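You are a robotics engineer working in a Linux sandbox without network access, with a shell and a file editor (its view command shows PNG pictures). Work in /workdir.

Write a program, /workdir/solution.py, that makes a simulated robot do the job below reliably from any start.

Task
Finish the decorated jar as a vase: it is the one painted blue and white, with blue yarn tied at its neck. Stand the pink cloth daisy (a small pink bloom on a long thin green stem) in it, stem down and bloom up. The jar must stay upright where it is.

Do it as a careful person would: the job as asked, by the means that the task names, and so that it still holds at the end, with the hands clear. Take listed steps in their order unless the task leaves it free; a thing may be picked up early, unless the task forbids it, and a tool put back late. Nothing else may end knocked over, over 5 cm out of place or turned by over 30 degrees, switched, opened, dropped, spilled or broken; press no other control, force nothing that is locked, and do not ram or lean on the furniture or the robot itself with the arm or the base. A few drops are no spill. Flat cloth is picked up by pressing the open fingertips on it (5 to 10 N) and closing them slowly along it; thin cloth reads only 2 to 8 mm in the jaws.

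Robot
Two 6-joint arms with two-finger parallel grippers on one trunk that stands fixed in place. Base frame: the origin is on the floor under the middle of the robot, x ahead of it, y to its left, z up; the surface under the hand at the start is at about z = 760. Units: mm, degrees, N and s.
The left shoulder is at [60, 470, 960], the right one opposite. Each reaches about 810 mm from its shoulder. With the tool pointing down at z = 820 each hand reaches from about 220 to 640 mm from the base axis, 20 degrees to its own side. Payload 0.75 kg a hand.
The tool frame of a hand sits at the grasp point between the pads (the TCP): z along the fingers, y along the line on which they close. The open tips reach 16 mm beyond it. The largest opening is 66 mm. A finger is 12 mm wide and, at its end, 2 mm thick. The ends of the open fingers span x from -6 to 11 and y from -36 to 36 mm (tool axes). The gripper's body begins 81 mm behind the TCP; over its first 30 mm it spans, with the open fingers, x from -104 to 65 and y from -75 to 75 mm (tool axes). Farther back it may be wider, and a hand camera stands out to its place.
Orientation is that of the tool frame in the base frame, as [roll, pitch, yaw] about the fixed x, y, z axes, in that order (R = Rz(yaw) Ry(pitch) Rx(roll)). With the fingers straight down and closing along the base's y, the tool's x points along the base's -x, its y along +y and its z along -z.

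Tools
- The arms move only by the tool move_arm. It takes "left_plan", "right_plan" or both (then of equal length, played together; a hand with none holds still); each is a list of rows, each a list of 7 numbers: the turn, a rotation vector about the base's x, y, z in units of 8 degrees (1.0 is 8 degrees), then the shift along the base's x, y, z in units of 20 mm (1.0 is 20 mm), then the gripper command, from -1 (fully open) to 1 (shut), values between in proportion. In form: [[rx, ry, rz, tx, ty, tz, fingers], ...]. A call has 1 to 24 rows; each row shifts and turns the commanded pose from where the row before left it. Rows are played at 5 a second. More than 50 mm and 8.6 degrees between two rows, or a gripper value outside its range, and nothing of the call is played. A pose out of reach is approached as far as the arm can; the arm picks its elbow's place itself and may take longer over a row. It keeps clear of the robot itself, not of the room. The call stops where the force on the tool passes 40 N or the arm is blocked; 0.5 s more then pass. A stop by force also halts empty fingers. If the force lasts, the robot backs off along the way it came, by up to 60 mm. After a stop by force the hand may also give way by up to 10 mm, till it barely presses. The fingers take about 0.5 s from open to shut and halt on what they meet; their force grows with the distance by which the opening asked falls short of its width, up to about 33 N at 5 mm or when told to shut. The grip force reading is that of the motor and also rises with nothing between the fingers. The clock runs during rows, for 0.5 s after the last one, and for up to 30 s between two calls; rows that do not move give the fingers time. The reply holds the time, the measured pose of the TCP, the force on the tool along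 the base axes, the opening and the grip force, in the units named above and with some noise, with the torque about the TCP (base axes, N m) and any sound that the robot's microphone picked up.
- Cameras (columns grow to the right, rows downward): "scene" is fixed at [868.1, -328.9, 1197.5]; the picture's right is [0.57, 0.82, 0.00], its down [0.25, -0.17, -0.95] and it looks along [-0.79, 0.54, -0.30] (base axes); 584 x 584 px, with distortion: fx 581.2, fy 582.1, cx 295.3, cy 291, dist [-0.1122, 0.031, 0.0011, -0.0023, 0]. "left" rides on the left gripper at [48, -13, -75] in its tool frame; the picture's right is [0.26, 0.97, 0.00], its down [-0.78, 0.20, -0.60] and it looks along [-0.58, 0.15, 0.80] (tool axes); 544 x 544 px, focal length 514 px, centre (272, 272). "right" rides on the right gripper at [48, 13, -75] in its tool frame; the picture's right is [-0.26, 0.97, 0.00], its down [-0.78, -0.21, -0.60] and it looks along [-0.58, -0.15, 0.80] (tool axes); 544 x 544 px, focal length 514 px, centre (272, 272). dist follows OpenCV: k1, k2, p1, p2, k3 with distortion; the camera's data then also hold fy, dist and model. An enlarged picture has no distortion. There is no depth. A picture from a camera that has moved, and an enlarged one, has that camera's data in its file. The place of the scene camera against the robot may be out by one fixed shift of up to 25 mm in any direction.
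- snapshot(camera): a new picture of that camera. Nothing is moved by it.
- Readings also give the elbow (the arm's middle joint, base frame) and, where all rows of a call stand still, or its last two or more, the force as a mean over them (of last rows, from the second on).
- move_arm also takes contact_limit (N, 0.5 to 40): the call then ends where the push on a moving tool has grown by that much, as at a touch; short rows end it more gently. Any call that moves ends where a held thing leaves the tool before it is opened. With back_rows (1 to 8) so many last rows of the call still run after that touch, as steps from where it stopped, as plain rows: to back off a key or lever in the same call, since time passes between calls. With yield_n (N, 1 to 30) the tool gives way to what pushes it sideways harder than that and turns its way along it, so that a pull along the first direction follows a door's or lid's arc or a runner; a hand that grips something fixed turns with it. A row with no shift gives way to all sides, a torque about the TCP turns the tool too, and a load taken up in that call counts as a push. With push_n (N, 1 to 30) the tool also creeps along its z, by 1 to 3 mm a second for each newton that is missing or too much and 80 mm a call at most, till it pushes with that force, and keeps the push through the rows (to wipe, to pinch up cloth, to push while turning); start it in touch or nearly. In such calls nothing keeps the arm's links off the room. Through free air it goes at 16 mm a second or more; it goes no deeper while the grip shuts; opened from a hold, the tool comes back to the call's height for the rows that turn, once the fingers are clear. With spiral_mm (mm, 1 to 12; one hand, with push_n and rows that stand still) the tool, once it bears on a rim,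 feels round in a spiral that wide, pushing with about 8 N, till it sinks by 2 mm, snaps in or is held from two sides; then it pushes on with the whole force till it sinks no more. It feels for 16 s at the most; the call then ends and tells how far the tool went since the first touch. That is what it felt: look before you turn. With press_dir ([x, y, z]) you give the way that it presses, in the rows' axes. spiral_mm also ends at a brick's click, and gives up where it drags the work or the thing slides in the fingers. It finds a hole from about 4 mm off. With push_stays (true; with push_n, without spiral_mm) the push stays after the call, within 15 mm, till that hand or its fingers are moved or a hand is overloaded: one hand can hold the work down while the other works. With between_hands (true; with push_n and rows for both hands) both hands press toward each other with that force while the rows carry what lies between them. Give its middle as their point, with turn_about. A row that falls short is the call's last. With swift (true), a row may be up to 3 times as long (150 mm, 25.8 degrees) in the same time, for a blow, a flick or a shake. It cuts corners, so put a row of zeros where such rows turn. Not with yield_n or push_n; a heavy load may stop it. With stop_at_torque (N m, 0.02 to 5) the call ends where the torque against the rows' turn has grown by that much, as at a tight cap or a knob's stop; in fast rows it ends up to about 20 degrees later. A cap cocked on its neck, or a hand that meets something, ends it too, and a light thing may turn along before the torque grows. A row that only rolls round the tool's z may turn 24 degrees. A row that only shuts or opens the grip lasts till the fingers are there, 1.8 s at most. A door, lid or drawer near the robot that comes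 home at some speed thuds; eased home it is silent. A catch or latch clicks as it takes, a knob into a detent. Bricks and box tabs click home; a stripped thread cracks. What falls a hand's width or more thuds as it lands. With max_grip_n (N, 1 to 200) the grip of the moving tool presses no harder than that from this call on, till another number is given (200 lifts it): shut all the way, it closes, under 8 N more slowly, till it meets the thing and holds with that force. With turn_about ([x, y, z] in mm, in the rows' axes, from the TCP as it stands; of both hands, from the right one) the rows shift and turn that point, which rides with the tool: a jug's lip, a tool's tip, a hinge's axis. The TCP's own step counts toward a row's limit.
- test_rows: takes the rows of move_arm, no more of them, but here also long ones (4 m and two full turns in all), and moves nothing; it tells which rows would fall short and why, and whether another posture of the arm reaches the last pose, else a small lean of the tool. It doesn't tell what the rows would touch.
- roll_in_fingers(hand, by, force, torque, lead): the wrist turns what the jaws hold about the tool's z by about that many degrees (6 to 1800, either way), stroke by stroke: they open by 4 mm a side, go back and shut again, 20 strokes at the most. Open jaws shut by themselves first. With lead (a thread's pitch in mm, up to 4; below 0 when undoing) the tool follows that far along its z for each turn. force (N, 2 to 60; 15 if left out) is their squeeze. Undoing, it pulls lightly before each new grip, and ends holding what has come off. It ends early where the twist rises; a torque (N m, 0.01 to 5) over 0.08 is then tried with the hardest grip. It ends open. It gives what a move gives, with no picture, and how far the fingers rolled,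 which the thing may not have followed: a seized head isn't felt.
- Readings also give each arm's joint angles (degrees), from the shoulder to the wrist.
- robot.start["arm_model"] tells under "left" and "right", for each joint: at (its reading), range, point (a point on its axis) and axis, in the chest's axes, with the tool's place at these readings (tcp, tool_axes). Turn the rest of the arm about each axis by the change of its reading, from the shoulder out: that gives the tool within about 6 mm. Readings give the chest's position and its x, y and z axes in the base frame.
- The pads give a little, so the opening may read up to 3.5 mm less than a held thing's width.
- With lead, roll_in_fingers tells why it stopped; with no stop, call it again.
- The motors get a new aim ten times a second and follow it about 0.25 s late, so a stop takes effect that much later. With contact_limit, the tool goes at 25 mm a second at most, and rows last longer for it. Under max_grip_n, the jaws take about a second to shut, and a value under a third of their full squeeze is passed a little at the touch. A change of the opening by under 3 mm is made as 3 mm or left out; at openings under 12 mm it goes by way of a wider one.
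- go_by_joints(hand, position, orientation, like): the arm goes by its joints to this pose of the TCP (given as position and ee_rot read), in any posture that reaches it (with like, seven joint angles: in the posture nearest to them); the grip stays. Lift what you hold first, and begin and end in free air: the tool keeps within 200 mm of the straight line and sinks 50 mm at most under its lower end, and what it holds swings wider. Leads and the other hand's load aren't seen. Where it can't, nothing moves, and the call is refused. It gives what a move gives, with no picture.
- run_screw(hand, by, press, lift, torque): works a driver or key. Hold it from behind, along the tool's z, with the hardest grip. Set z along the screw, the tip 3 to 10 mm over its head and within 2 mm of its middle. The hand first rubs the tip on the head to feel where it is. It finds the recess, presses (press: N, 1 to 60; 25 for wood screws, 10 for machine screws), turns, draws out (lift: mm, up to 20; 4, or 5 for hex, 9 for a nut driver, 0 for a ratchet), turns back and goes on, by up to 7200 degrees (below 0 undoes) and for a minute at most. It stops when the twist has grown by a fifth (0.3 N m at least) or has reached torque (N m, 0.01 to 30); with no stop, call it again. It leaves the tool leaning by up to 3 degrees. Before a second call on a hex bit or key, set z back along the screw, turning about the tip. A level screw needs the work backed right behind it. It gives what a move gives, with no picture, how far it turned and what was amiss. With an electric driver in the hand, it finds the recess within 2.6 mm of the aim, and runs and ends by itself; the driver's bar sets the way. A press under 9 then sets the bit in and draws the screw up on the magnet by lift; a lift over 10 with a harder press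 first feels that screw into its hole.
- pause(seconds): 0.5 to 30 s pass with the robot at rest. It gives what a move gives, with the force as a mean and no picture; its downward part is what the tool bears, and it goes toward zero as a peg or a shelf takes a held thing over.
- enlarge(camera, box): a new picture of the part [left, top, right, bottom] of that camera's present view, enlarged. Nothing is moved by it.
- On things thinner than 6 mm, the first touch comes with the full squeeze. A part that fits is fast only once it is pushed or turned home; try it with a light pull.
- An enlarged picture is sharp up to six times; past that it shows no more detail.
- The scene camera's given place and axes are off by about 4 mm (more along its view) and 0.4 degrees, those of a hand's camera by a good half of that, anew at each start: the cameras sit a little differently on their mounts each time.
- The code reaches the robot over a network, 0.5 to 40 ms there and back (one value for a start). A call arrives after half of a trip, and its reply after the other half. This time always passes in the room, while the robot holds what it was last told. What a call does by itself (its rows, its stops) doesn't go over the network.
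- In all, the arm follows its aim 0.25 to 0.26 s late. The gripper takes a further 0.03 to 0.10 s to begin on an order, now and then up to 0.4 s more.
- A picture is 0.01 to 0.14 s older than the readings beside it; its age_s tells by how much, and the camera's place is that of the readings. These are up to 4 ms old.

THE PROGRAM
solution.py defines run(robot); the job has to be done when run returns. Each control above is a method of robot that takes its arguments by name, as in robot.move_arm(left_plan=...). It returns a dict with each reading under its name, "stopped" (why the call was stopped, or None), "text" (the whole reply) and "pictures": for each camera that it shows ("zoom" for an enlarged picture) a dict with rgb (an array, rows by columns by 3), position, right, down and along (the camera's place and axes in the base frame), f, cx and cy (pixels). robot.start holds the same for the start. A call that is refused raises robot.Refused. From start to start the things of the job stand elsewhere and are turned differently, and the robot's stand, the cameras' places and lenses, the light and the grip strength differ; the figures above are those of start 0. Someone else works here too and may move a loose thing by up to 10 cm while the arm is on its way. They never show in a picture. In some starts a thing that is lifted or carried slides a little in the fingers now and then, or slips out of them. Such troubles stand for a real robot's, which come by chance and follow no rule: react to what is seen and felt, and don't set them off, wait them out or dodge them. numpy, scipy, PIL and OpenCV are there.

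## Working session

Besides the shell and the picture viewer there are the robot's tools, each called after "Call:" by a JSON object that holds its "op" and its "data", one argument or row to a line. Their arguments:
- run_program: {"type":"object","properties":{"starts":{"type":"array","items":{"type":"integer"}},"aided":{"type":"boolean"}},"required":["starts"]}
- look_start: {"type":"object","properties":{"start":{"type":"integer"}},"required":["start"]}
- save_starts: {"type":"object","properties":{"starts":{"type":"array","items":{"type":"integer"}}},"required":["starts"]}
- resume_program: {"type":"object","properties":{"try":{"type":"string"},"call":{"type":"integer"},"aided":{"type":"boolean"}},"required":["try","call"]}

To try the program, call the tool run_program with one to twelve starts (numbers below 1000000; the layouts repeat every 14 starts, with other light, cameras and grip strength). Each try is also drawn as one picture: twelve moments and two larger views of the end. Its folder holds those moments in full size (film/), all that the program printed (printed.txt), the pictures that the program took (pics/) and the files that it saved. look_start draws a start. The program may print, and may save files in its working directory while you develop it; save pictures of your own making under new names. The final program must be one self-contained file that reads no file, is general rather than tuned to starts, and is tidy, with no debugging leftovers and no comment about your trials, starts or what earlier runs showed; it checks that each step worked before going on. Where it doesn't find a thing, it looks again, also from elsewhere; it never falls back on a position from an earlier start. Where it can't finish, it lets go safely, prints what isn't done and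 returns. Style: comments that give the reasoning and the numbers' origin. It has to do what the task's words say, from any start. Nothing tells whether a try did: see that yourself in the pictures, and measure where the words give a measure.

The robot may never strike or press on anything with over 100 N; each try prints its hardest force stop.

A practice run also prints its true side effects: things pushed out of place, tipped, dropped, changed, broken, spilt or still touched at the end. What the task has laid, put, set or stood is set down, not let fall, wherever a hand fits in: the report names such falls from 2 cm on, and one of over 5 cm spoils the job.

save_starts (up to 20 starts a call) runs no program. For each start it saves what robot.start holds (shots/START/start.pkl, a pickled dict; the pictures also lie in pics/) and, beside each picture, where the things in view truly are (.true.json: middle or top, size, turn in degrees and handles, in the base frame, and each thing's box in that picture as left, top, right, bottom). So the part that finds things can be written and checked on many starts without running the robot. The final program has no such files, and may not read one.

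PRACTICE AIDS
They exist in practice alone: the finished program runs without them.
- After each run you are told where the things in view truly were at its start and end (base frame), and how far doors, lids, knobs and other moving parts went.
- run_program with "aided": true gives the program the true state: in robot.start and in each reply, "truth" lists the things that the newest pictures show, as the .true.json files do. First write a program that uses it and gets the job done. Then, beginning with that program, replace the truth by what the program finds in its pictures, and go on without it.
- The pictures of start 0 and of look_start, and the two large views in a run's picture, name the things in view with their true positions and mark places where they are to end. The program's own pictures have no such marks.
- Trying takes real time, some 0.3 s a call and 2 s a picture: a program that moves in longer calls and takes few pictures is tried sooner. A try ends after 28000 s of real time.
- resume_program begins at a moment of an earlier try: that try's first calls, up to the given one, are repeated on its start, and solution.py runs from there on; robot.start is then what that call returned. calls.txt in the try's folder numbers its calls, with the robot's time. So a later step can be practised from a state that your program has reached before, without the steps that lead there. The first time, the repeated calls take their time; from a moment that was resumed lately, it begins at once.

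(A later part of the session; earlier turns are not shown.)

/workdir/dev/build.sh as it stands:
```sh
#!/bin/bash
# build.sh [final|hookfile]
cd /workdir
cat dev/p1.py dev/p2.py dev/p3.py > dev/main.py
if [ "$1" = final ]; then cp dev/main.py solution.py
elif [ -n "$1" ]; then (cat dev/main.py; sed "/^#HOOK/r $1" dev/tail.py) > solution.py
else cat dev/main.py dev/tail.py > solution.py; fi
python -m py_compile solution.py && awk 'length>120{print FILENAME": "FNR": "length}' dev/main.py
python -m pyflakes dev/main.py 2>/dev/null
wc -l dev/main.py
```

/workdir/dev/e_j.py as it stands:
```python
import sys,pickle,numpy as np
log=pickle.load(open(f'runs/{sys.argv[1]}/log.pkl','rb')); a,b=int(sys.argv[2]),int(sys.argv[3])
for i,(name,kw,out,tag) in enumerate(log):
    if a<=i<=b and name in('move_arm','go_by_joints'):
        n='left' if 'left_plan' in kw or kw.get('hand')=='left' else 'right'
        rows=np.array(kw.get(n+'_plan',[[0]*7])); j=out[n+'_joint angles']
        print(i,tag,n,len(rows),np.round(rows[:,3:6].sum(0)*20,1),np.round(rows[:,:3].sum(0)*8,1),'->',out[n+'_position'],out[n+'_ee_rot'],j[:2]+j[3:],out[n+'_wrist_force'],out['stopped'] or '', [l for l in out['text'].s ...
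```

Call:
{"op": "run_program", "data": {
  "starts": [0,1,3,4,5,6,7,8,9,10,11,13],
  "aided": true
}}

```text
start 0: the program ran to its end; ended at 126 s after 132 calls; force stops 0; side effects: none; picture: runs/051_start0/film.png
truly, at the start (base frame, mm): cloth daisy middle [455.0, 115.0, 781.0], turned 91.0 degrees; leaf-patterned jar middle [405.0, -64.0, 827.0], turned -32.0 degrees; banding wheel head middle [630.0, 320.0, 814.0], turned to -0.0 degrees (shut 0.0, open 360.0); square glass jar middle [565.0, 495.0, 822.0], turned -90.0 degrees; banding wheel middle [630.0, 320.0, 781.0], turned -90.0 degrees
truly, at the end (base frame, mm): cloth daisy middle [406.0, -64.0, 869.0], turned -25.0 degrees; leaf-patterned jar middle [405.0, -64.0, 827.0], turned -32.0 degrees
truly, parts that move: banding wheel head turns from 0 (shut) to 360 (open) degrees: -0 at the start, -0 to -0 on the way, -0 at the end
HOOK 2 Grasp(from_top=135, side=-1, tilt=5, roll=-20) False
The daisy stands in the jar.
cpu 13

start 1: the program ran to its end; ended at 86 s after 94 calls; force stops 0; side effects: none; picture: runs/051_start1/film.png
truly, at the start (base frame, mm): cloth daisy middle [404.0, 233.0, 781.0], turned -93.0 degrees; leaf-patterned jar middle [536.0, -87.0, 827.0], turned 67.0 degrees; banding wheel head middle [630.0, 320.0, 814.0], turned to -0.0 degrees (shut 0.0, open 360.0)
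truly, at the end (base frame, mm): cloth daisy middle [549.0, -89.0, 866.0], turned -85.0 degrees; leaf-patterned jar middle [536.0, -87.0, 827.0], turned 67.0 degrees; length of yarn middle [592.0, -238.0, 767.0]; banding wheel head middle [630.0, 320.0, 814.0], turned to -0.0 degrees (shut 0.0, open 360.0); banding wheel middle [630.0, 320.0, 781.0], turned -90.0 degrees
truly, parts that move: banding wheel head turns from 0 (shut) to 360 (open) degrees: -0 at the start, -0 to -0 on the way, -0 at the end
HOOK 3 Grasp(from_top=170, side=-1, tilt=5, roll=-20) False
Trouble: the daisy is no longer where it was seen
The daisy stands in the jar.
cpu 11

start 3: the program ran to its end; ended at 70 s after 73 calls; force stops 0; side effects: none; picture: runs/051_start3/film.png
truly, at the start (base frame, mm): cloth daisy middle [390.0, 196.0, 780.0], turned -137.0 degrees; leaf-patterned jar middle [545.0, 79.0, 827.0], turned 99.0 degrees; length of yarn middle [465.0, 102.0, 767.0]
truly, at the end (base frame, mm): cloth daisy middle [552.0, 76.0, 868.0], turned -78.0 degrees; leaf-patterned jar middle [545.0, 79.0, 827.0], turned 99.0 degrees; length of yarn middle [466.0, 102.0, 767.0]; banding wheel head middle [630.0, 520.0, 814.0], turned to -0.0 degrees (shut 0.0, open 360.0)
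truly, parts that move: banding wheel head turns from 0 (shut) to 360 (open) degrees: -0 at the start, -0 to -0 on the way, -0 at the end
HOOK 0 Grasp(from_top=32, side=-1, tilt=15, roll=20) True
The daisy stands in the jar.
cpu 8

start 4: the program ran to its end; ended at 132 s after 140 calls; force stops 0; side effects: none; picture: runs/051_start4/film.png
truly, at the start (base frame, mm): cloth daisy middle [406.0, 242.0, 781.0], turned -35.0 degrees; leaf-patterned jar middle [411.0, -44.0, 827.0], turned 176.0 degrees; length of yarn middle [536.0, 58.0, 767.0]
truly, at the end (base frame, mm): cloth daisy middle [402.0, -66.0, 860.0], turned -85.0 degrees; leaf-patterned jar middle [411.0, -44.0, 827.0], turned 176.0 degrees; length of yarn middle [536.0, 58.0, 767.0]
truly, parts that move: banding wheel head turns from 0 (shut) to 360 (open) degrees: -0 at the start, -0 to -0 on the way, -0 at the end
HOOK 4 Grasp(from_top=170, side=1, tilt=-30, roll=-20) False
The daisy stands in the jar.
cpu 13

start 5: the program ran to its end; ended at 73 s after 88 calls; force stops 0; side effects: none; picture: runs/051_start5/film.png
truly, at the start (base frame, mm): cloth daisy middle [377.0, 164.0, 781.0], turned -150.0 degrees; leaf-patterned jar middle [488.0, -59.0, 827.0], turned -97.0 degrees; length of yarn middle [396.0, 74.0, 752.0]; banding wheel head middle [630.0, 320.0, 814.0], turned to -0.0 degrees (shut 0.0, open 360.0)
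truly, at the end (base frame, mm): cloth daisy middle [489.0, -59.0, 869.0], turned -83.0 degrees; leaf-patterned jar middle [488.0, -59.0, 827.0], turned -97.0 degrees; length of yarn middle [396.0, 74.0, 752.0]
truly, parts that move: banding wheel head turns from 0 (shut) to 360 (open) degrees: -0 at the start, -0 to -0 on the way, -0 at the end
HOOK 1 Grasp(from_top=32, side=-1, tilt=5, roll=-20) True
The daisy stands in the jar.
cpu 8

start 6: the program ran to its end; ended at 127 s after 137 calls; force stops 1, the hardest at 40 N; side effects: none; picture: runs/051_start6/film.png
truly, at the start (base frame, mm): cloth daisy middle [498.0, 105.0, 781.0], turned 75.0 degrees; leaf-patterned jar middle [458.0, -85.0, 827.0], turned 63.0 degrees
truly, at the end (base frame, mm): cloth daisy middle [468.0, -106.0, 860.0], turned -33.0 degrees; leaf-patterned jar middle [458.0, -85.0, 827.0], turned 63.0 degrees; length of yarn middle [487.0, -241.0, 708.0]
truly, parts that move: banding wheel head turns from 0 (shut) to 360 (open) degrees: -0 at the start, -0 to -0 on the way, -0 at the end
HOOK 3 Grasp(from_top=170, side=-1, tilt=5, roll=-20) False
The daisy stands in the jar.
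cpu 13

start 7: the program ran to its end; ended at 75 s after 80 calls; force stops 0; side effects: none; picture: runs/051_start7/film.png
truly, at the start (base frame, mm): cloth daisy middle [419.0, 75.0, 781.0], turned 98.0 degrees; leaf-patterned jar middle [443.0, -114.0, 827.0], turned 1.0 degrees; length of yarn middle [327.0, -226.0, 767.0]
truly, at the end (base frame, mm): cloth daisy middle [443.0, -111.0, 868.0], turned -33.0 degrees; leaf-patterned jar middle [443.0, -114.0, 827.0], turned 1.0 degrees; length of yarn middle [327.0, -226.0, 767.0]
truly, parts that move: banding wheel head turns from 0 (shut) to 360 (open) degrees: -0 at the start, -0 to -0 on the way, -0 at the end
HOOK 1 Grasp(from_top=32, side=-1, tilt=5, roll=-20) True
The daisy stands in the jar.
cpu 8

start 8: the program ran to its end; ended at 133 s after 152 calls; force stops 0; side effects: none; picture: runs/051_start8/film.png
truly, at the start (base frame, mm): cloth daisy middle [459.0, 78.0, 781.0], turned 7.0 degrees; leaf-patterned jar middle [489.0, -51.0, 827.0], turned 152.0 degrees
truly, at the end (base frame, mm): cloth daisy middle [486.0, -67.0, 867.0], turned -20.0 degrees; leaf-patterned jar middle [489.0, -51.0, 827.0], turned 152.0 degrees; length of yarn middle [618.0, -169.0, 768.0]
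truly, parts that move: banding wheel head turns from 0 (shut) to 360 (open) degrees: -0 at the start, -0 to -0 on the way, -0 at the end
HOOK 4 Grasp(from_top=170, side=-1, tilt=-30, roll=20) False
The daisy stands in the jar.
cpu 14

start 9: the program ran to its end; ended at 82 s after 85 calls; force stops 0; side effects: none; picture: runs/051_start9/film.png
truly, at the start (base frame, mm): cloth daisy middle [333.0, 88.0, 781.0], turned -72.0 degrees; leaf-patterned jar middle [460.0, -29.0, 827.0], turned -79.0 degrees; length of yarn middle [328.0, 66.0, 764.0]
truly, at the end (base frame, mm): cloth daisy middle [461.0, -26.0, 869.0], turned -1.0 degrees; leaf-patterned jar middle [460.0, -29.0, 827.0], turned -79.0 degrees; length of yarn middle [326.0, 66.0, 763.0]
truly, parts that move: banding wheel head turns from 0 (shut) to 360 (open) degrees: -0 at the start, -0 to -0 on the way, -0 at the end
HOOK 0 Grasp(from_top=32, side=-1, tilt=5, roll=20) True
The daisy stands in the jar.
cpu 9

start 10: the program ran to its end; ended at 125 s after 130 calls; force stops 0; side effects: none; picture: runs/051_start10/film.png
truly, at the start (base frame, mm): cloth daisy middle [370.0, 247.0, 781.0], turned -93.0 degrees; leaf-patterned jar middle [472.0, -84.0, 827.0], turned -82.0 degrees; length of yarn middle [358.0, 28.0, 710.0]
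truly, at the end (base frame, mm): cloth daisy middle [474.0, -82.0, 869.0], turned 10.0 degrees; leaf-patterned jar middle [472.0, -84.0, 827.0], turned -82.0 degrees; length of yarn middle [357.0, 28.0, 710.0]
truly, parts that move: banding wheel head turns from 0 (shut) to 360 (open) degrees: -0 at the start, -0 to -0 on the way, -0 at the end
HOOK 5 Grasp(from_top=32, side=-1, tilt=-30, roll=-20) False
The daisy stands in the jar.
cpu 16

start 11: the program ran to its end; ended at 135 s after 147 calls; force stops 0; side effects: none; picture: runs/051_start11/film.png
truly, at the start (base frame, mm): cloth daisy middle [443.0, 162.0, 781.0], turned -106.0 degrees; leaf-patterned jar middle [503.0, -88.0, 827.0], turned -121.0 degrees; length of yarn middle [468.0, 69.0, 762.0]
truly, at the end (base frame, mm): cloth daisy middle [511.0, -87.0, 867.0], turned -76.0 degrees; leaf-patterned jar middle [503.0, -88.0, 827.0], turned -121.0 degrees; length of yarn middle [468.0, 69.0, 762.0]; banding wheel head middle [680.0, 270.0, 814.0], turned to -0.0 degrees (shut 0.0, open 360.0); banding wheel middle [680.0, 270.0, 781.0], turned -90.0 degrees
truly, parts that move: banding wheel head turns from 0 (shut) to 360 (open) degrees: -0 at the start, -0 to -0 on the way, -0 at the end
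HOOK 3 Grasp(from_top=170, side=-1, tilt=-5, roll=-20) False
The daisy stands in the jar.
cpu 14

start 13: the program ran to its end; ended at 132 s after 138 calls; force stops 0; side effects: none; picture: runs/051_start13/film.png
truly, at the start (base frame, mm): cloth daisy middle [427.0, -12.0, 781.0], turned 146.0 degrees; leaf-patterned jar middle [479.0, -318.0, 827.0], turned 106.0 degrees; length of yarn middle [618.0, -401.0, 767.0]; banding wheel head middle [630.0, 120.0, 814.0], turned to -0.0 degrees (shut 0.0, open 360.0)
truly, at the end (base frame, mm): cloth daisy middle [476.0, -298.0, 859.0], turned 92.0 degrees; leaf-patterned jar middle [479.0, -318.0, 827.0], turned 106.0 degrees; length of yarn middle [618.0, -401.0, 767.0]
truly, parts that move: banding wheel head turns from 0 (shut) to 360 (open) degrees: -0 at the start, -0 to -0 on the way, -0 at the end
HOOK 3 Grasp(from_top=170, side=-1, tilt=5, roll=-20) False
The daisy stands in the jar.
cpu 15
```

```bash
cd /workdir && grep -n -B12 -A8 STOPPED runs/051_start6/say.txt | cut -c1-220; n=$(grep -m1 STOPPED runs/051_start6/say.txt | sed 's/^\[\([0-9]*\).*/\1/'); python3 dev/e_j.py 051_start6 $((n-12)) $((n+8))
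```

```text
18-[17 17s]     bloom 0.64 slid 0.6 
19-[17 17s]   lying moved [ 0.2 -0.  -0.4] height [4.1 0.2] 
20-[19 20s]     settle left [-0.6  0.1  0.3] calls 2 
21-[23 21s] look [('s', 670, ([-0.2, -0.3, -0.3,  9.6, 12.6, -4.1])), ('l', 215, ([-4.7,  0.6,  2.3,  0.3,  0.1,  1.9]))] jar [467.4 -82.9 760. ] 
22-[23 21s]     traces ['l'] [('l', 128, 179)] spread 0 
23-[23 21s]     traces ['s'] [('s', 120, 189)] spread 0 
24-[23 21s]     bloom 0.62 slid 1.3 
25-[23 21s]   lying moved [-0.6 -1.6 -0.4] height [ 3.7 -0.5] 
26-[26 24s]     settle left [ 0.3  0.3 -0.2] calls 3 
27-[27 26s] fingers 0.4 gap 20.0 at [486.4  55.5 793.1] 
28-[31 30s]     settle left [-0.5  1.1 -1.9] calls 4 
29-[34 33s]     settle left [-0.7  1.2 -4. ] calls 3 
30:[35 34s] STOPPED stopped in row 1 (left hand): the force on the tool passed its limit at 40 N (the readings are from after the stop); the commanded pose is now the measured one 
31-[36 36s] fingers 1.0 gap 1.4 at [483.3  56.3 776.7] 
32-[41 40s] look [('s', 732, ([-0.2, -0.3, -0.3,  9.5, 13.2, -4.5])), ('l', 104, ([-3.9,  0.9,  1.9,  0.8, -1.3,  2.2]))] jar [465.5 -82.5 760. ] 
33-[41 40s]     bloom 0.0 slid 0.0 
34-[41 40s] holds True gap 1.4 calls 0 
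35-[44 41s] look [('s', 732, ([-0.2, -0.3, -0.3,  9.5, 13.2, -4.5])), ('r', 60, ([-0.1,  1. , -0.6, -1. ,  2. , -1.5]))] jar [460.2 -81.7 760. ] 
36-[44 41s] plan (35, 'left', (32, -1, 5, 0), 330) cpu 0.3 
37-[48 45s] look [('s', 732, ([-0.2, -0.3, -0.3,  9.4, 13.6, -4.7])), ('l', 98, ([-3.7,  0.1,  2.2, -0.2, -2.7,  2.3]))] jar [460.5 -81.4 760. ] 
38-[48 45s] holds True gap 1.4 calls 0 
24 pick_up left 2 [-1.5 -1.7  0.7] [ 0.3  0.2 -0.5] -> [485.9, 59.9, 789.8] [-161.5, 5.4, -109.5] [48.4, 50.7, 64.1, -16.9, 52.4, 126.9] [-12.7, 14.4, 3.6]  []
25 pick_up left 2 [ 0.4 -3.1  3.2] [-0.3 -0.4 -0. ] -> [486.3, 58.7, 790.3] [-161.2, 5.2, -109.6] [48.4, 50.8, 63.9, -16.9, 52.3, 126.8] [-11.1, 13.2, 3.3]  []
26 pick_up left 2 [ 0.  -1.9  2.7] [-0.  -0.2  0.1] -> [486.0, 56.5, 793.2] [-161.2, 5.3, -109.6] [48.6, 50.8, 63.2, -16.9, 52.9, 126.8] [-13.8, 17.7, 2.9]  []
27 pick_up left 6 [0. 0. 0.] [0. 0. 0.] -> [486.4, 55.5, 793.1] [-161.0, 5.1, -109.4] [48.6, 50.8, 63.3, -16.9, 52.6, 127.1] [-1.2, 2.1, 2.5]  []
28 pick_up left 3 [ -0.1   1.3 -16.1] [ 0.1 -0.  -0.1] -> [487.2, 55.1, 782.1] [-160.7, 5.1, -109.7] [48.7, 52.0, 63.3, -17.4, 51.3, 127.4] [-0.4, 1.8, 5.4]  []
29 pick_up left 2 [-0.9  1.7 -5.1] [0.2 0.2 0.2] -> [487.0, 55.4, 778.9] [-160.5, 5.0, -109.7] [48.7, 52.0, 63.9, -17.6, 50.4, 127.7] [4.9, -5.7, 8.2]  []
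30 pick_up left 2 [-0.7  1.4 -1.9] [0.4 0.4 0.3] -> [486.9, 55.6, 778.9] [-160.5, 5.0, -109.2] [48.7, 52.0, 63.8, -17.6, 50.5, 128.2] [-2.9, 2.9, 6.5]  []
31 pick_up left 2 [-0.6  1.2 -1.9] [ 0.4  0.4 -0.2] -> [486.8, 55.7, 778.9] [-160.6, 5.0, -109.2] [48.7, 52.0, 63.8, -17.7, 50.6, 128.2] [0.9, 0.6, 7.6]  []
32 pick_up left 2 [-0.5  1.1 -3.9] [ 0.3  0.3 -0.3] -> [486.8, 55.7, 778.9] [-160.8, 4.9, -109.6] [48.6, 52.1, 63.8, -17.3, 50.6, 127.5] [-9.2, 9.0, 8.0]  []
33 pick_up left 2 [-0.5  1.1 -3.9] [0.4 0.1 0.1] -> [486.9, 55.6, 779.0] [-160.7, 5.2, -109.6] [48.7, 52.2, 63.6, -17.6, 50.9, 127.7] [-6.8, 6.3, 11.8]  []
34 pick_up left 2 [-0.6  1.2 -4. ] [0.1 0.3 0.1] -> [487.0, 55.6, 779.0] [-160.7, 5.2, -109.6] [48.7, 52.2, 63.5, -17.6, 50.9, 127.7] [-8.1, 8.3, 15.3]  []
35 pick_up left 6 [0. 0. 0.] [0. 0. 0.] -> [483.2, 56.4, 776.5] [-161.7, 5.4, -109.6] [48.8, 52.3, 63.6, -17.1, 51.6, 127.5] [-4.4, 5.2, 1.9] stopped in row 1 (left hand): the force on the tool passed its limit at 40 N (the readings are from after the stop); the commanded pose is now the measured one []
36 pick_up left 6 [0. 0. 0.] [0. 0. 0.] -> [483.3, 56.3, 776.7] [-161.7, 5.5, -110.0] [48.8, 52.3, 63.5, -17.1, 51.7, 127.1] [-5.5, 7.2, -0.7]  []
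37 pick_up left 9 [ 3.   0.5 95.3] [-0.5 -0.6  0.4] -> [485.2, 58.5, 851.8] [-162.6, 6.3, -109.5] [48.6, 46.7, 59.1, -15.4, 62.6, 123.8] [5.0, -5.6, -6.4]  []
```

```bash
cd /workdir && dev/build.sh
```

```text
1471 dev/main.py
```

Call:
{"op": "run_program", "data": {
  "starts": [700,701,702,703,704,705,706,707,708,709,710,711]
}}

```text
start 700: the program ran to its end; ended at 89 s after 103 calls; force stops 0; side effects: none; picture: runs/052_start700/film.png
truly, at the start (base frame, mm): cloth daisy middle [455.0, 115.0, 781.0], turned 91.0 degrees; leaf-patterned jar middle [405.0, -64.0, 827.0], turned -32.0 degrees; banding wheel head middle [630.0, 320.0, 814.0], turned to -0.0 degrees (shut 0.0, open 360.0)
truly, at the end (base frame, mm): cloth daisy middle [426.0, -67.0, 859.0], turned -11.0 degrees; leaf-patterned jar middle [405.0, -64.0, 827.0], turned -32.0 degrees
truly, parts that move: banding wheel head turns from 0 (shut) to 360 (open) degrees: -0 at the start, -0 to -0 on the way, -0 at the end
Trouble: the daisy is no longer where it was seen
The daisy stands in the jar.
cpu 12

start 701: the program ran to its end; ended at 73 s after 83 calls; force stops 0; side effects: none; picture: runs/052_start701/film.png
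truly, at the start (base frame, mm): cloth daisy middle [405.0, 232.0, 781.0], turned -93.0 degrees; leaf-patterned jar middle [536.0, -87.0, 827.0], turned 67.0 degrees
truly, at the end (base frame, mm): cloth daisy middle [530.0, -89.0, 868.0], turned -68.0 degrees; leaf-patterned jar middle [536.0, -87.0, 827.0], turned 67.0 degrees; length of yarn middle [592.0, -238.0, 767.0]; banding wheel head middle [630.0, 320.0, 814.0], turned to -0.0 degrees (shut 0.0, open 360.0); banding wheel middle [630.0, 320.0, 781.0], turned -90.0 degrees
truly, parts that move: banding wheel head turns from 0 (shut) to 360 (open) degrees: -0 at the start, -0 to -0 on the way, -0 at the end; white tea light button slides from 0 (shut) to 2 (open) mm: -0 at the start, -0 to -0 on the way, -0 at the end
The daisy stands in the jar.
cpu 9

start 702: the program ran to its end; ended at 89 s after 98 calls; force stops 0; side effects: none; picture: runs/052_start702/film.png
truly, at the start (base frame, mm): cloth daisy middle [216.0, -702.0, 781.0], turned -162.0 degrees; leaf-patterned jar middle [34.0, -927.0, 827.0], turned 44.0 degrees
truly, at the end (base frame, mm): cloth daisy middle [33.0, -933.0, 868.0], turned -172.0 degrees; leaf-patterned jar middle [34.0, -927.0, 827.0], turned 44.0 degrees
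truly, parts that move: banding wheel head turns from 0 (shut) to 360 (open) degrees: -0 at the start, -0 to -0 on the way, -0 at the end
Trouble: the daisy is no longer where it was seen
The daisy stands in the jar.
cpu 11

start 703: the program ran to its end; ended at 74 s after 84 calls; force stops 0; side effects: none; picture: runs/052_start703/film.png
truly, at the start (base frame, mm): cloth daisy middle [390.0, 196.0, 780.0], turned -137.0 degrees; leaf-patterned jar middle [545.0, 79.0, 827.0], turned 99.0 degrees; length of yarn middle [465.0, 102.0, 767.0]
truly, at the end (base frame, mm): cloth daisy middle [551.0, 77.0, 869.0], turned -84.0 degrees; leaf-patterned jar middle [545.0, 79.0, 827.0], turned 99.0 degrees; length of yarn middle [465.0, 102.0, 767.0]; banding wheel head middle [630.0, 520.0, 814.0], turned to -0.0 degrees (shut 0.0, open 360.0)
truly, parts that move: leaf punch lever turns from 0 (shut) to 14 (open) degrees: -0 at the start, -0 to -0 on the way, -0 at the end; banding wheel head turns from 0 (shut) to 360 (open) degrees: -0 at the start, -0 to -0 on the way, -0 at the end
The daisy stands in the jar.
cpu 7

start 704: the program ran to its end; ended at 77 s after 102 calls; force stops 0; side effects: none; picture: runs/052_start704/film.png
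truly, at the start (base frame, mm): cloth daisy middle [406.0, 242.0, 781.0], turned -35.0 degrees; leaf-patterned jar middle [411.0, -44.0, 827.0], turned 176.0 degrees; banding wheel head middle [680.0, 370.0, 814.0], turned to -0.0 degrees (shut 0.0, open 360.0); square glass jar middle [615.0, 545.0, 822.0], turned -90.0 degrees; banding wheel middle [680.0, 370.0, 781.0], turned -90.0 degrees; length of yarn middle [536.0, 59.0, 767.0]
truly, at the end (base frame, mm): cloth daisy middle [412.0, -46.0, 869.0], turned -92.0 degrees; leaf-patterned jar middle [411.0, -44.0, 827.0], turned 176.0 degrees; length of yarn middle [536.0, 59.0, 767.0]
truly, parts that move: banding wheel head turns from 0 (shut) to 360 (open) degrees: -0 at the start, -0 to -0 on the way, -0 at the end
The daisy stands in the jar.
cpu 8

start 705: the program ran to its end; ended at 91 s after 90 calls; force stops 0; side effects: none; picture: runs/052_start705/film.png
truly, at the start (base frame, mm): cloth daisy middle [377.0, 164.0, 781.0], turned -150.0 degrees; leaf-patterned jar middle [488.0, -59.0, 827.0], turned -97.0 degrees; length of yarn middle [396.0, 74.0, 752.0]; banding wheel head middle [630.0, 320.0, 814.0], turned to -0.0 degrees (shut 0.0, open 360.0)
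truly, at the end (base frame, mm): cloth daisy middle [487.0, -59.0, 869.0], turned -78.0 degrees; leaf-patterned jar middle [488.0, -59.0, 827.0], turned -97.0 degrees; length of yarn middle [396.0, 74.0, 752.0]; banding wheel head middle [630.0, 320.0, 814.0], turned to -0.0 degrees (shut 0.0, open 360.0); banding wheel middle [630.0, 320.0, 781.0], turned -90.0 degrees
truly, parts that move: banding wheel head turns from 0 (shut) to 360 (open) degrees: -0 at the start, -0 to -0 on the way, -0 at the end
The daisy stands in the jar.
cpu 9

start 706: the program ran to its end; ended at 74 s after 89 calls; force stops 0; side effects: none; picture: runs/052_start706/film.png
truly, at the start (base frame, mm): cloth daisy middle [498.0, 105.0, 781.0], turned 75.0 degrees; leaf-patterned jar middle [458.0, -85.0, 827.0], turned 63.0 degrees
truly, at the end (base frame, mm): cloth daisy middle [456.0, -89.0, 869.0], turned -21.0 degrees; leaf-patterned jar middle [458.0, -85.0, 827.0], turned 63.0 degrees; length of yarn middle [487.0, -241.0, 708.0]
truly, parts that move: banding wheel head turns from 0 (shut) to 360 (open) degrees: -0 at the start, -0 to -0 on the way, -0 at the end
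The daisy stands in the jar.
cpu 8

start 707: the program ran to its end; ended at 79 s after 94 calls; force stops 0; side effects: none; picture: runs/052_start707/film.png
truly, at the start (base frame, mm): cloth daisy middle [419.0, 75.0, 781.0], turned 98.0 degrees; leaf-patterned jar middle [443.0, -114.0, 827.0], turned 1.0 degrees; length of yarn middle [327.0, -226.0, 767.0]
truly, at the end (base frame, mm): cloth daisy middle [440.0, -118.0, 868.0], turned -30.0 degrees; leaf-patterned jar middle [443.0, -114.0, 827.0], turned 1.0 degrees; length of yarn middle [327.0, -226.0, 767.0]
truly, parts that move: banding wheel head turns from 0 (shut) to 360 (open) degrees: -0 at the start, -0 to -0 on the way, -0 at the end
The daisy stands in the jar.
cpu 9

start 708: the program ran to its end; ended at 68 s after 86 calls; force stops 0; side effects: none; picture: runs/052_start708/film.png
truly, at the start (base frame, mm): cloth daisy middle [458.0, 78.0, 781.0], turned 7.0 degrees; leaf-patterned jar middle [489.0, -51.0, 827.0], turned 152.0 degrees
truly, at the end (base frame, mm): cloth daisy middle [489.0, -56.0, 869.0], turned -20.0 degrees; leaf-patterned jar middle [489.0, -51.0, 827.0], turned 153.0 degrees; length of yarn middle [618.0, -169.0, 768.0]
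truly, parts that move: banding wheel head turns from 0 (shut) to 360 (open) degrees: -0 at the start, -0 to -0 on the way, -0 at the end
The daisy stands in the jar.
cpu 8

start 709: the program ran to its end; ended at 74 s after 88 calls; force stops 0; side effects: none; picture: runs/052_start709/film.png
truly, at the start (base frame, mm): cloth daisy middle [333.0, 88.0, 781.0], turned -72.0 degrees; leaf-patterned jar middle [460.0, -29.0, 827.0], turned -79.0 degrees; length of yarn middle [328.0, 66.0, 764.0]
truly, at the end (base frame, mm): cloth daisy middle [459.0, -32.0, 868.0], turned -16.0 degrees; leaf-patterned jar middle [460.0, -29.0, 827.0], turned -79.0 degrees; length of yarn middle [328.0, 66.0, 764.0]
truly, parts that move: banding wheel head turns from 0 (shut) to 360 (open) degrees: -0 at the start, -0 to -0 on the way, -0 at the end
The daisy stands in the jar.
cpu 10

start 710: the program ran to its end; ended at 72 s after 79 calls; force stops 0; side effects: none; picture: runs/052_start710/film.png
truly, at the start (base frame, mm): cloth daisy middle [370.0, 248.0, 781.0], turned -93.0 degrees; leaf-patterned jar middle [473.0, -84.0, 827.0], turned -82.0 degrees; length of yarn middle [358.0, 28.0, 710.0]
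truly, at the end (base frame, mm): cloth daisy middle [472.0, -84.0, 869.0], turned -80.0 degrees; leaf-patterned jar middle [473.0, -84.0, 827.0], turned -82.0 degrees; length of yarn middle [358.0, 28.0, 710.0]; banding wheel head middle [680.0, 320.0, 814.0], turned to -0.0 degrees (shut 0.0, open 360.0)
truly, parts that move: banding wheel head turns from 0 (shut) to 360 (open) degrees: -0 at the start, -0 to -0 on the way, -0 at the end
The daisy stands in the jar.
cpu 7

start 711: the program ran to its end; ended at 75 s after 86 calls; force stops 0; side effects: none; picture: runs/052_start711/film.png
truly, at the start (base frame, mm): cloth daisy middle [443.0, 162.0, 781.0], turned -106.0 degrees; leaf-patterned jar middle [503.0, -88.0, 827.0], turned -121.0 degrees; length of yarn middle [468.0, 69.0, 762.0]
truly, at the end (base frame, mm): cloth daisy middle [503.0, -89.0, 869.0], turned -60.0 degrees; leaf-patterned jar middle [503.0, -88.0, 827.0], turned -121.0 degrees; length of yarn middle [468.0, 69.0, 762.0]; banding wheel head middle [680.0, 270.0, 814.0], turned to -0.0 degrees (shut 0.0, open 360.0); banding wheel middle [680.0, 270.0, 781.0], turned -90.0 degrees
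truly, parts that move: banding wheel head turns from 0 (shut) to 360 (open) degrees: -0 at the start, -0 to -0 on the way, -0 at the end
The daisy stands in the jar.
cpu 11
```

Call:
{"op": "run_program", "data": {
  "starts": [712,713,714,715,716,717,718,719,720,721,722,622]
}}

```text
start 712: the program ran to its end; ended at 75 s after 88 calls; force stops 0; side effects: none; picture: runs/053_start712/film.png
truly, at the start (base frame, mm): cloth daisy middle [361.0, 141.0, 775.0], turned -168.0 degrees; leaf-patterned jar middle [468.0, -87.0, 827.0], turned -109.0 degrees; length of yarn middle [401.0, 55.0, 732.0]
truly, at the end (base frame, mm): cloth daisy middle [472.0, -86.0, 869.0], turned -83.0 degrees; leaf-patterned jar middle [468.0, -87.0, 827.0], turned -109.0 degrees; length of yarn middle [397.0, 52.0, 730.0]; banding wheel head middle [680.0, 270.0, 814.0], turned to -0.0 degrees (shut 0.0, open 360.0)
truly, parts that move: banding wheel head turns from 0 (shut) to 360 (open) degrees: -0 at the start, -0 to -0 on the way, -0 at the end
The daisy stands in the jar.
cpu 9

start 713: the program ran to its end; ended at 75 s after 86 calls; force stops 0; side effects: none; picture: runs/053_start713/film.png
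truly, at the start (base frame, mm): cloth daisy middle [427.0, -12.0, 781.0], turned 146.0 degrees; leaf-patterned jar middle [479.0, -318.0, 827.0], turned 106.0 degrees; banding wheel head middle [630.0, 120.0, 814.0], turned to -0.0 degrees (shut 0.0, open 360.0)
truly, at the end (base frame, mm): cloth daisy middle [475.0, -319.0, 869.0], turned 92.0 degrees; leaf-patterned jar middle [479.0, -318.0, 827.0], turned 106.0 degrees; length of yarn middle [618.0, -401.0, 767.0]; pearl flower middle [575.0, -744.0, 762.0], turned -5.0 degrees; pearl flower middle [595.0, -744.0, 762.0], turned 80.0 degrees
truly, parts that move: banding wheel head turns from 0 (shut) to 360 (open) degrees: -0 at the start, -0 to -0 on the way, -0 at the end
The daisy stands in the jar.
cpu 7

start 714: the program ran to its end; ended at 77 s after 81 calls; force stops 0; side effects: none; picture: runs/053_start714/film.png
truly, at the start (base frame, mm): cloth daisy middle [455.0, 115.0, 781.0], turned 91.0 degrees; leaf-patterned jar middle [405.0, -64.0, 827.0], turned -32.0 degrees; banding wheel head middle [630.0, 320.0, 814.0], turned to -0.0 degrees (shut 0.0, open 360.0); banding wheel middle [630.0, 320.0, 781.0], turned -90.0 degrees; square glass jar middle [565.0, 495.0, 822.0], turned -90.0 degrees
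truly, at the end (base frame, mm): cloth daisy middle [404.0, -48.0, 866.0], turned 11.0 degrees; leaf-patterned jar middle [405.0, -64.0, 827.0], turned -32.0 degrees
truly, parts that move: banding wheel head turns from 0 (shut) to 360 (open) degrees: -0 at the start, -0 to -0 on the way, -0 at the end
The daisy stands in the jar.
cpu 9

start 715: the program ran to its end; ended at 83 s after 100 calls; force stops 0; side effects: none; picture: runs/053_start715/film.png
truly, at the start (base frame, mm): cloth daisy middle [404.0, 233.0, 781.0], turned -93.0 degrees; leaf-patterned jar middle [536.0, -87.0, 827.0], turned 67.0 degrees; banding wheel head middle [630.0, 320.0, 814.0], turned to -0.0 degrees (shut 0.0, open 360.0)
truly, at the end (base frame, mm): cloth daisy middle [533.0, -108.0, 858.0], turned -80.0 degrees; leaf-patterned jar middle [536.0, -87.0, 827.0], turned 67.0 degrees; length of yarn middle [592.0, -238.0, 767.0]; banding wheel head middle [630.0, 320.0, 814.0], turned to -0.0 degrees (shut 0.0, open 360.0); blue paint pot lid middle [805.0, 245.0, 818.0], turned -80.0 degrees
truly, parts that move: banding wheel head turns from 0 (shut) to 360 (open) degrees: -0 at the start, -0 to -0 on the way, -0 at the end; white tea light button slides from 0 (shut) to 2 (open) mm: -0 at the start, -0 to -0 on the way, -0 at the end
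Trouble: the daisy is no longer where it was seen
The daisy stands in the jar.
cpu 12

start 716: the program ran to its end; ended at 94 s after 94 calls; force stops 0; side effects: none; picture: runs/053_start716/film.png
truly, at the start (base frame, mm): cloth daisy middle [216.0, -702.0, 781.0], turned -162.0 degrees; leaf-patterned jar middle [34.0, -927.0, 827.0], turned 44.0 degrees
truly, at the end (base frame, mm): cloth daisy middle [30.0, -922.0, 868.0], turned -162.0 degrees; leaf-patterned jar middle [34.0, -927.0, 827.0], turned 44.0 degrees
truly, parts that move: banding wheel head turns from 0 (shut) to 360 (open) degrees: -0 at the start, -0 to -0 on the way, -0 at the end
The daisy stands in the jar.
cpu 10

start 717: the program ran to its end; ended at 65 s after 75 calls; force stops 0; side effects: none; picture: runs/053_start717/film.png
truly, at the start (base frame, mm): cloth daisy middle [390.0, 196.0, 780.0], turned -137.0 degrees; leaf-patterned jar middle [545.0, 79.0, 827.0], turned 99.0 degrees; length of yarn middle [465.0, 102.0, 767.0]
truly, at the end (base frame, mm): cloth daisy middle [547.0, 77.0, 869.0], turned -82.0 degrees; leaf-patterned jar middle [545.0, 79.0, 827.0], turned 99.0 degrees; length of yarn middle [465.0, 102.0, 767.0]; banding wheel head middle [630.0, 520.0, 814.0], turned to -0.0 degrees (shut 0.0, open 360.0)
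truly, parts that move: white tea light button slides from 0 (shut) to 2 (open) mm: -0 at the start, -0 to -0 on the way, -0 at the end; banding wheel head turns from 0 (shut) to 360 (open) degrees: -0 at the start, -0 to -0 on the way, -0 at the end
The daisy stands in the jar.
cpu 7

start 718: the program ran to its end; ended at 75 s after 89 calls; force stops 0; side effects: none; picture: runs/053_start718/film.png
truly, at the start (base frame, mm): cloth daisy middle [406.0, 242.0, 781.0], turned -35.0 degrees; leaf-patterned jar middle [411.0, -44.0, 827.0], turned 176.0 degrees; length of yarn middle [536.0, 59.0, 767.0]
truly, at the end (base frame, mm): cloth daisy middle [409.0, -47.0, 869.0], turned -97.0 degrees; leaf-patterned jar middle [411.0, -44.0, 827.0], turned 176.0 degrees; length of yarn middle [536.0, 59.0, 767.0]
truly, parts that move: banding wheel head turns from 0 (shut) to 360 (open) degrees: -0 at the start, -0 to -0 on the way, -0 at the end
The daisy stands in the jar.
cpu 8

start 719: the program ran to its end; ended at 112 s after 136 calls; force stops 0; side effects: none; picture: runs/053_start719/film.png
truly, at the start (base frame, mm): cloth daisy middle [377.0, 164.0, 781.0], turned -150.0 degrees; leaf-patterned jar middle [488.0, -59.0, 827.0], turned -97.0 degrees; length of yarn middle [396.0, 74.0, 752.0]; banding wheel head middle [630.0, 320.0, 814.0], turned to -0.0 degrees (shut 0.0, open 360.0); banding wheel middle [630.0, 320.0, 781.0], turned -90.0 degrees; square glass jar middle [565.0, 495.0, 822.0], turned -90.0 degrees
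truly, at the end (base frame, mm): cloth daisy middle [496.0, -56.0, 867.0], turned -68.0 degrees; leaf-patterned jar middle [488.0, -59.0, 827.0], turned -97.0 degrees; length of yarn middle [396.0, 74.0, 752.0]; banding wheel head middle [630.0, 320.0, 814.0], turned to -0.0 degrees (shut 0.0, open 360.0); banding wheel middle [630.0, 320.0, 781.0], turned -90.0 degrees
truly, parts that move: banding wheel head turns from 0 (shut) to 360 (open) degrees: -0 at the start, -0 to -0 on the way, -0 at the end
Trouble: the left arm does not get to its place
Trouble: the daisy is no longer where it was seen
The daisy stands in the jar.
cpu 16

start 720: the program ran to its end; ended at 75 s after 92 calls; force stops 0; side effects: none; picture: runs/053_start720/film.png
truly, at the start (base frame, mm): cloth daisy middle [498.0, 105.0, 781.0], turned 75.0 degrees; leaf-patterned jar middle [458.0, -85.0, 827.0], turned 63.0 degrees
truly, at the end (base frame, mm): cloth daisy middle [456.0, -90.0, 869.0], turned -19.0 degrees; leaf-patterned jar middle [458.0, -85.0, 827.0], turned 63.0 degrees; length of yarn middle [486.0, -243.0, 707.0]
truly, parts that move: banding wheel head turns from 0 (shut) to 360 (open) degrees: -0 at the start, -0 to -0 on the way, -0 at the end
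The daisy stands in the jar.
cpu 8

start 721: the program ran to its end; ended at 71 s after 78 calls; force stops 0; side effects: none; picture: runs/053_start721/film.png
truly, at the start (base frame, mm): cloth daisy middle [419.0, 75.0, 781.0], turned 98.0 degrees; leaf-patterned jar middle [443.0, -114.0, 827.0], turned 1.0 degrees; length of yarn middle [327.0, -226.0, 767.0]
truly, at the end (base frame, mm): cloth daisy middle [443.0, -113.0, 869.0], turned -17.0 degrees; leaf-patterned jar middle [443.0, -114.0, 827.0], turned 1.0 degrees; length of yarn middle [327.0, -226.0, 767.0]
truly, parts that move: banding wheel head turns from 0 (shut) to 360 (open) degrees: -0 at the start, -0 to -0 on the way, -0 at the end
The daisy stands in the jar.
cpu 7

start 722: the program ran to its end; ended at 71 s after 88 calls; force stops 0; side effects: none; picture: runs/053_start722/film.png
truly, at the start (base frame, mm): cloth daisy middle [458.0, 78.0, 781.0], turned 7.0 degrees; leaf-patterned jar middle [489.0, -51.0, 827.0], turned 152.0 degrees; length of yarn middle [618.0, -169.0, 768.0]
truly, at the end (base frame, mm): cloth daisy middle [487.0, -56.0, 869.0], turned -41.0 degrees; leaf-patterned jar middle [489.0, -51.0, 827.0], turned 152.0 degrees; length of yarn middle [618.0, -169.0, 768.0]
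truly, parts that move: banding wheel head turns from 0 (shut) to 360 (open) degrees: -0 at the start, -0 to -0 on the way, -0 at the end
The daisy stands in the jar.
cpu 9

start 622: the program ran to its end; ended at 73 s after 87 calls; force stops 0; side effects: none; picture: runs/053_start622/film.png
truly, at the start (base frame, mm): cloth daisy middle [498.0, 105.0, 781.0], turned 75.0 degrees; leaf-patterned jar middle [458.0, -85.0, 827.0], turned 63.0 degrees; length of yarn middle [487.0, -241.0, 708.0]
truly, at the end (base frame, mm): cloth daisy middle [456.0, -88.0, 869.0], turned -15.0 degrees; leaf-patterned jar middle [458.0, -85.0, 827.0], turned 63.0 degrees; length of yarn middle [487.0, -241.0, 708.0]
truly, parts that move: banding wheel head turns from 0 (shut) to 360 (open) degrees: -0 at the start, -0 to -0 on the way, -0 at the end
The daisy stands in the jar.
cpu 9
```

```bash
cd /workdir && cut -c1-230 runs/053_start719/say.txt | head -80; python3 dev/e_j.py 053_start719 5 50; python3 dev/e_reach.py | tail -5
```

```text
[4 1s] look [('s', 199, ([-0.1, -0.1, -0.1, -0.1,  0.7, -6.3])), ('l', 111, ([-2.4, -0.1,  0.5, -1. ,  7.3, -4.4])), ('r', 88, ([-0.6,  3.5, -3.2,  1. , -7.4, -0.2]))] jar [485.8 -49.8 760. ] 
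[5 1s]     bloom 0.33 slid -16.2 
[5 1s]    resting scene 4 [[ 528.2 -721.9  778.2]  [ 555.8 -934.4  760.4]] 
[6 1s]     bloom 0.23 slid -12.1 
[6 1s]    resting scene 6 [[ 524.  -622.4  778.5]  [ 528.7 -836.6  760.7]] 
[7 1s]     bloom 0.69 slid -0.5 
[7 1s]    resting scene 139 [[275.6 113.1 779.5]  [459.9 222.5 761.7]] 
[8 1s]     bloom 0.3 slid -8.3 
[8 1s]    resting right 1 [[ 806.  -543.7  778.8]  [ 988.1 -656.6  761. ]] 
[8 1s] spot [[275.6 113.1 779.5]  [459.9 222.5 761.7]] 
[8 1s] plan (29, 'left', (32, -1, 5, 0), 280) cpu 0.3 
[9 7s] aim right True [ 93.3   9.2  77.  -30.9  94.6  72.5] 
[16 17s] look [('s', 433, ([-0.1, -0.1, -0.2,  0.7,  3.6, -5.8])), ('l', 0, ([ 0., -0.,  0.,  0.,  0.,  0.])), ('r', 255, ([-0.6,  2.8, -4.5,  3.6, -7.8, -3.6]))] jar [484.5 -46.1 760. ] 
[16 17s]     traces ['l'] [('l', 39, 63)] spread 0 
[16 17s]     traces ['s', 'r'] [('s', 168, 189)] spread 0 
[16 17s]     bloom 0.81 slid -24.0 
[16 17s]   lying moved [-5.8 -3.4 -4.9] height [11.9  1.3] 
[18 21s]     settle left [ 0.9 -0.6  1.6] calls 2 
[22 22s] look [('s', 433, ([-0.1, -0.1, -0.2,  0.7,  3.6, -5.8])), ('l', 39, ([-1.2, -1. ,  0.3, -0.5,  1. , -1. ]))] jar [484.6 -47.4 760. ] 
[22 22s]     traces ['l'] [('l', 42, 53)] spread 0 
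[22 22s]     traces ['s'] [('s', 183, 189)] spread 0 
[22 22s]     bloom 0.58 slid -20.7 
[22 22s]   lying moved [-2.4 -5.9 -4.8] height [7.  1.1] 
[24 25s]     settle left [-0.9  1.2  0.1] calls 2 
[28 26s] look [('s', 433, ([-0.1, -0.1, -0.2,  0.7,  3.6, -5.8])), ('l', 29, ([-1.6, -0.5,  0.4, -0.7,  0.2, -1.4]))] jar [484.6 -47.3 760. ] 
[28 26s]     traces ['l'] [('l', 29, 44)] spread 0 
[28 26s]     traces ['s'] [('s', 183, 189)] spread 0 
[28 26s]     bloom 0.61 slid -13.9 
[28 26s]   lying moved [-1.5 -1.5 -1.3] height [5.7 0.8] 
[30 28s]     settle left [0.  0.8 0.4] calls 2 
[31 30s] fingers 0.4 gap 22.3 at [290.6 116.5 793.1] 
[32 31s] PRINT Trouble: the left arm does not get to its place 
[37 34s] look [('s', 433, ([-0.1, -0.1, -0.2,  0.7,  3.6, -5.8])), ('l', 0, ([-1.6, -0.5,  0.4, -0.7,  0.2, -1.4])), ('r', 255, ([-0.6,  2.8, -4.5,  3.6, -7.8, -3.6]))] jar [485.6 -45.8 760. ] 
[38 34s]     bloom 0.12 slid 2.5 
[38 34s]    resting scene 0 [[ 630.  -220.   920.5]  [ 776.7 -225.8  763.5]] 
[39 34s]     bloom 0.14 slid 2.0 
[39 34s]    resting right 0 [[ 637.2 -203.2  920.1]  [ 659.3 -348.4  763.1]] 
[40 34s]     bloom 0.14 slid 2.1 
[40 34s]    resting scene 0 [[ 628.2 -227.6  917.4]  [ 778.  -226.1  763.2]] 
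[41 34s]     bloom 0.11 slid 0.6 
[41 34s]    resting right 0 [[ 633.3 -239.9  916.3]  [ 680.4 -382.2  762.1]] 
[42 34s]     bloom 0.33 slid -15.5 
[42 34s]    resting scene 3 [[ 523.5 -719.5  778.2]  [ 551.5 -932.   760.4]] 
[43 34s]     bloom 0.24 slid -12.5 
[43 34s]    resting scene 6 [[ 520.2 -621.5  778.5]  [ 523.6 -835.7  760.7]] 
[44 34s]     bloom 0.5 slid -2.4 
[44 34s]    resting scene 140 [[192.   30.  779.3]  [386.4 119.9 761.5]] 
[44 34s]     bloom 0.78 slid 5.6 
[44 34s]    resting left 52 [[242.9  92.8 780. ]  [440.9 174.7 762.2]] 
[44 34s] spot [[192.   30.  779.3]  [386.4 119.9 761.5]] 
[44 34s] plan (55, 'left', (32, -1, -5, 0), 280) cpu 0.4 
[45 38s] aim right True [ 90.7  11.6  54.9 -24.6 109.5  63.7] 
[52 41s] look [('s', 530, ([-0.1, -0.1, -0.2,  0.5,  3.7, -5.8])), ('l', 0, ([ 0., -0.,  0.,  0.,  0.,  0.])), ('r', 247, ([-1. ,  3. , -3.4,  2. , -5.7, -3.1]))] jar [484.3 -46.5 760. ] 
[52 41s]     traces ['l'] [] spread 0 
[52 41s] PRINT Trouble: the daisy is no longer where it was seen 
[56 43s] look [('s', 530, ([-0.1, -0.1, -0.2,  0.5,  3.7, -5.8])), ('l', 0, ([ 0., -0.,  0.,  0.,  0.,  0.])), ('r', 247, ([-1. ,  3. , -3.4,  2. , -5.7, -3.1]))] jar [484.3 -46.4 760. ] 
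[57 43s]     bloom 0.33 slid -15.6 
[57 43s]    resting scene 3 [[ 523.7 -719.9  778.2]  [ 551.7 -932.3  760.4]] 
[58 43s]     bloom 0.22 slid -11.8 
[58 43s]    resting scene 5 [[ 521.1 -620.7  778.5]  [ 524.1 -834.9  760.7]] 
[59 43s]     bloom 0.59 slid -1.0 
[59 43s]    resting scene 141 [[272.4 115.9 779.4]  [472.4 192.9 761.6]] 
[59 43s] spot [[272.4 115.9 779.4]  [472.4 192.9 761.6]] 
[59 43s] plan (52, 'left', (32, -1, 5, 0), 280) cpu 0.3 
[60 46s] aim right True [ 90.4  12.3  54.6 -24.1 109.7  63.4] 
[67 48s] look [('s', 626, ([-0.1, -0.1, -0.2,  0.4,  3.7, -5.8])), ('l', 53, ([-1.1, -0.1, -0. ,  0.5, -0.5,  0.7])), ('r', 266, ([-1. ,  3. , -3.4,  2. , -5.8, -3.2]))] jar [484.5 -46.4 760. ] 
[67 48s]     traces ['l'] [('l', 37, 58)] spread 0 
[67 48s]     traces ['s', 'r'] [('s', 172, 189), ('r', 77, 174)] spread 53 
[67 48s]     bloom 0.69 slid -30.8 
[67 48s]   lying moved [-6.1 -9.7 -6. ] height [10.8  1.2] 
[69 53s]     settle left [-0.2 -0.2 -0.2] calls 2 
[73 54s] look [('s', 626, ([-0.1, -0.1, -0.2,  0.4,  3.7, -5.8])), ('l', 74, ([-1.3, -0.2,  0.2, -0.8,  0.1, -0.8]))] jar [484.9 -47.4 760. ] 
[73 54s]     traces ['l'] [('l', 36, 48)] spread 0 
[73 54s]     traces ['s'] [('s', 182, 189)] spread 0 
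[73 54s]     bloom 0.64 slid -13.4 
[73 54s]   lying moved [-1.5 -3.3 -2.8] height [8.  0.9] 
[74 56s]     settle left [ 0.5 -0.6  0.8] calls 1 
[78 57s] look [('s', 626, ([-0.1, -0.1, -0.2,  0.4,  3.7, -5.8])), ('l', 60, ([-0.7, -0.2,  0.3, -1.1,  0. , -1.6]))] jar [484.8 -47.6 760. ] 
[78 57s]     traces ['l'] [('l', 29, 44)] spread 0 
[78 57s]     traces ['s'] [('s', 181, 189)] spread 0 
9 pick_up right 10 [-138.6   12.4   21.7] [ -3.1 -30.7  18.3] -> [139.1, -63.3, 1094.8] [-169.6, 29.2, -158.8] [93.3, 9.2, 77.0, -30.9, 94.6, 72.5] [-1.2, 17.8, 5.0]  []
10 pick_up left 18 [   3.8  -54.9 -108.6] [ -0.4   0.2 -74.5] -> [352.7, 177.9, 978.1] [-179.2, -0.1, 106.0] [44.6, 12.2, 89.9, 0.7, 78.4, -29.6] [2.1, -1.6, 5.8]  []
11 pick_up left 18 [ -24.3  -33.5 -108.9] [ -0.    0.  -74.6] -> [327.3, 145.7, 868.2] [-178.8, 0.5, 31.3] [50.3, 21.4, 98.6, 0.3, 61.4, -98.6] [4.5, -3.6, 4.5]  []
17 pick_up left 7 [-22.7 -15.4 -49.1] [ 0.  -2.6  0.4] -> [305.5, 129.6, 820.7] [179.7, -1.5, 31.2] [54.9, 25.3, 102.8, -1.9, 51.5, -92.8] [3.6, -3.1, 5.9]  []
18 pick_up left 2 [-1.1  0.8 -1.9] [ 0.4 -0.   0.4] -> [303.5, 131.0, 817.2] [-179.9, -1.9, 31.7] [55.3, 25.6, 103.2, -2.5, 51.2, -91.5] [-1.6, 1.9, 2.5]  []
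23 pick_up left 4 [-10.4 -13.5 -23.7] [ 1.8 -0.2  0.4] -> [290.2, 122.3, 791.6] [-177.8, -2.9, 32.0] [57.9, 29.8, 102.0, -3.8, 50.4, -87.7] [-6.0, 10.1, 4.9]  []
24 pick_up left 2 [ 2.7 -4.7  1.7] [-0.5 -0.4 -0. ] -> [293.8, 116.4, 793.2] [-178.6, -2.9, 32.0] [57.9, 30.2, 100.8, -3.8, 50.4, -87.6] [-7.3, 13.4, 2.6]  []
29 pick_up left 2 [-2.5  0.6  0.4] [ 0.8 -0.7 -0.1] -> [292.8, 114.8, 793.3] [-178.8, -3.7, 32.0] [58.5, 30.2, 100.7, -4.8, 50.4, -86.4] [-1.0, 0.8, 3.2]  []
30 pick_up left 2 [-1.3  2.   0.4] [ 0.4  0.1 -0.1] -> [291.5, 116.0, 793.3] [-178.2, -4.2, 31.6] [58.8, 30.2, 100.8, -5.5, 51.0, -86.1] [-1.9, 2.9, 0.4]  []
31 pick_up left 6 [0. 0. 0.] [0. 0. 0.] -> [290.6, 116.5, 793.1] [-178.0, -4.0, 31.5] [58.8, 30.3, 100.8, -5.2, 51.2, -86.3] [-0.1, -1.3, 1.8]  []
32 pick_up left 3 [  0.9   0.3 -15.4] [-0.4 -0.1  0.3] -> [293.4, 112.8, 791.4] [-179.5, -4.0, 31.7] [58.7, 30.3, 101.0, -5.4, 49.2, -86.0] [-0.5, 0.8, 22.4]  []
33  left 8 [-1.9  4.  81.3] [0.9 0.7 0.2] -> [286.7, 125.0, 844.6] [-175.4, -4.2, 31.7] [58.7, 24.4, 99.1, -4.7, 61.2, -87.0] [-1.5, 1.1, -8.3]  []
45 pick_up right 4 [-4.5 -0.9 72.5] [ 0.6  8.5 -0.1] -> [133.7, -68.4, 1178.4] [-175.0, 22.7, -161.2] [90.7, 11.6, 54.9, -24.6, 109.5, 63.7] [-0.3, -17.6, -14.2]  []
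46 pick_up left 5 [-24.3 -61.9  19.2] [-10.6  10.1  -6.6] -> [266.8, 61.3, 876.9] [178.6, 9.5, 25.6] [59.0, 25.9, 89.8, 10.6, 64.2, -99.9] [-8.4, 14.1, -0.8]  []
(44.8, '025_start36', {'pick_up': 44.8})
(44.8, '026_start330', {'pick_up': 44.8})
(44.8, '033_start11', {'bring_over_jar': 44.8})
(44.9, '015_start78', {'pick_up': 44.9})
165
```

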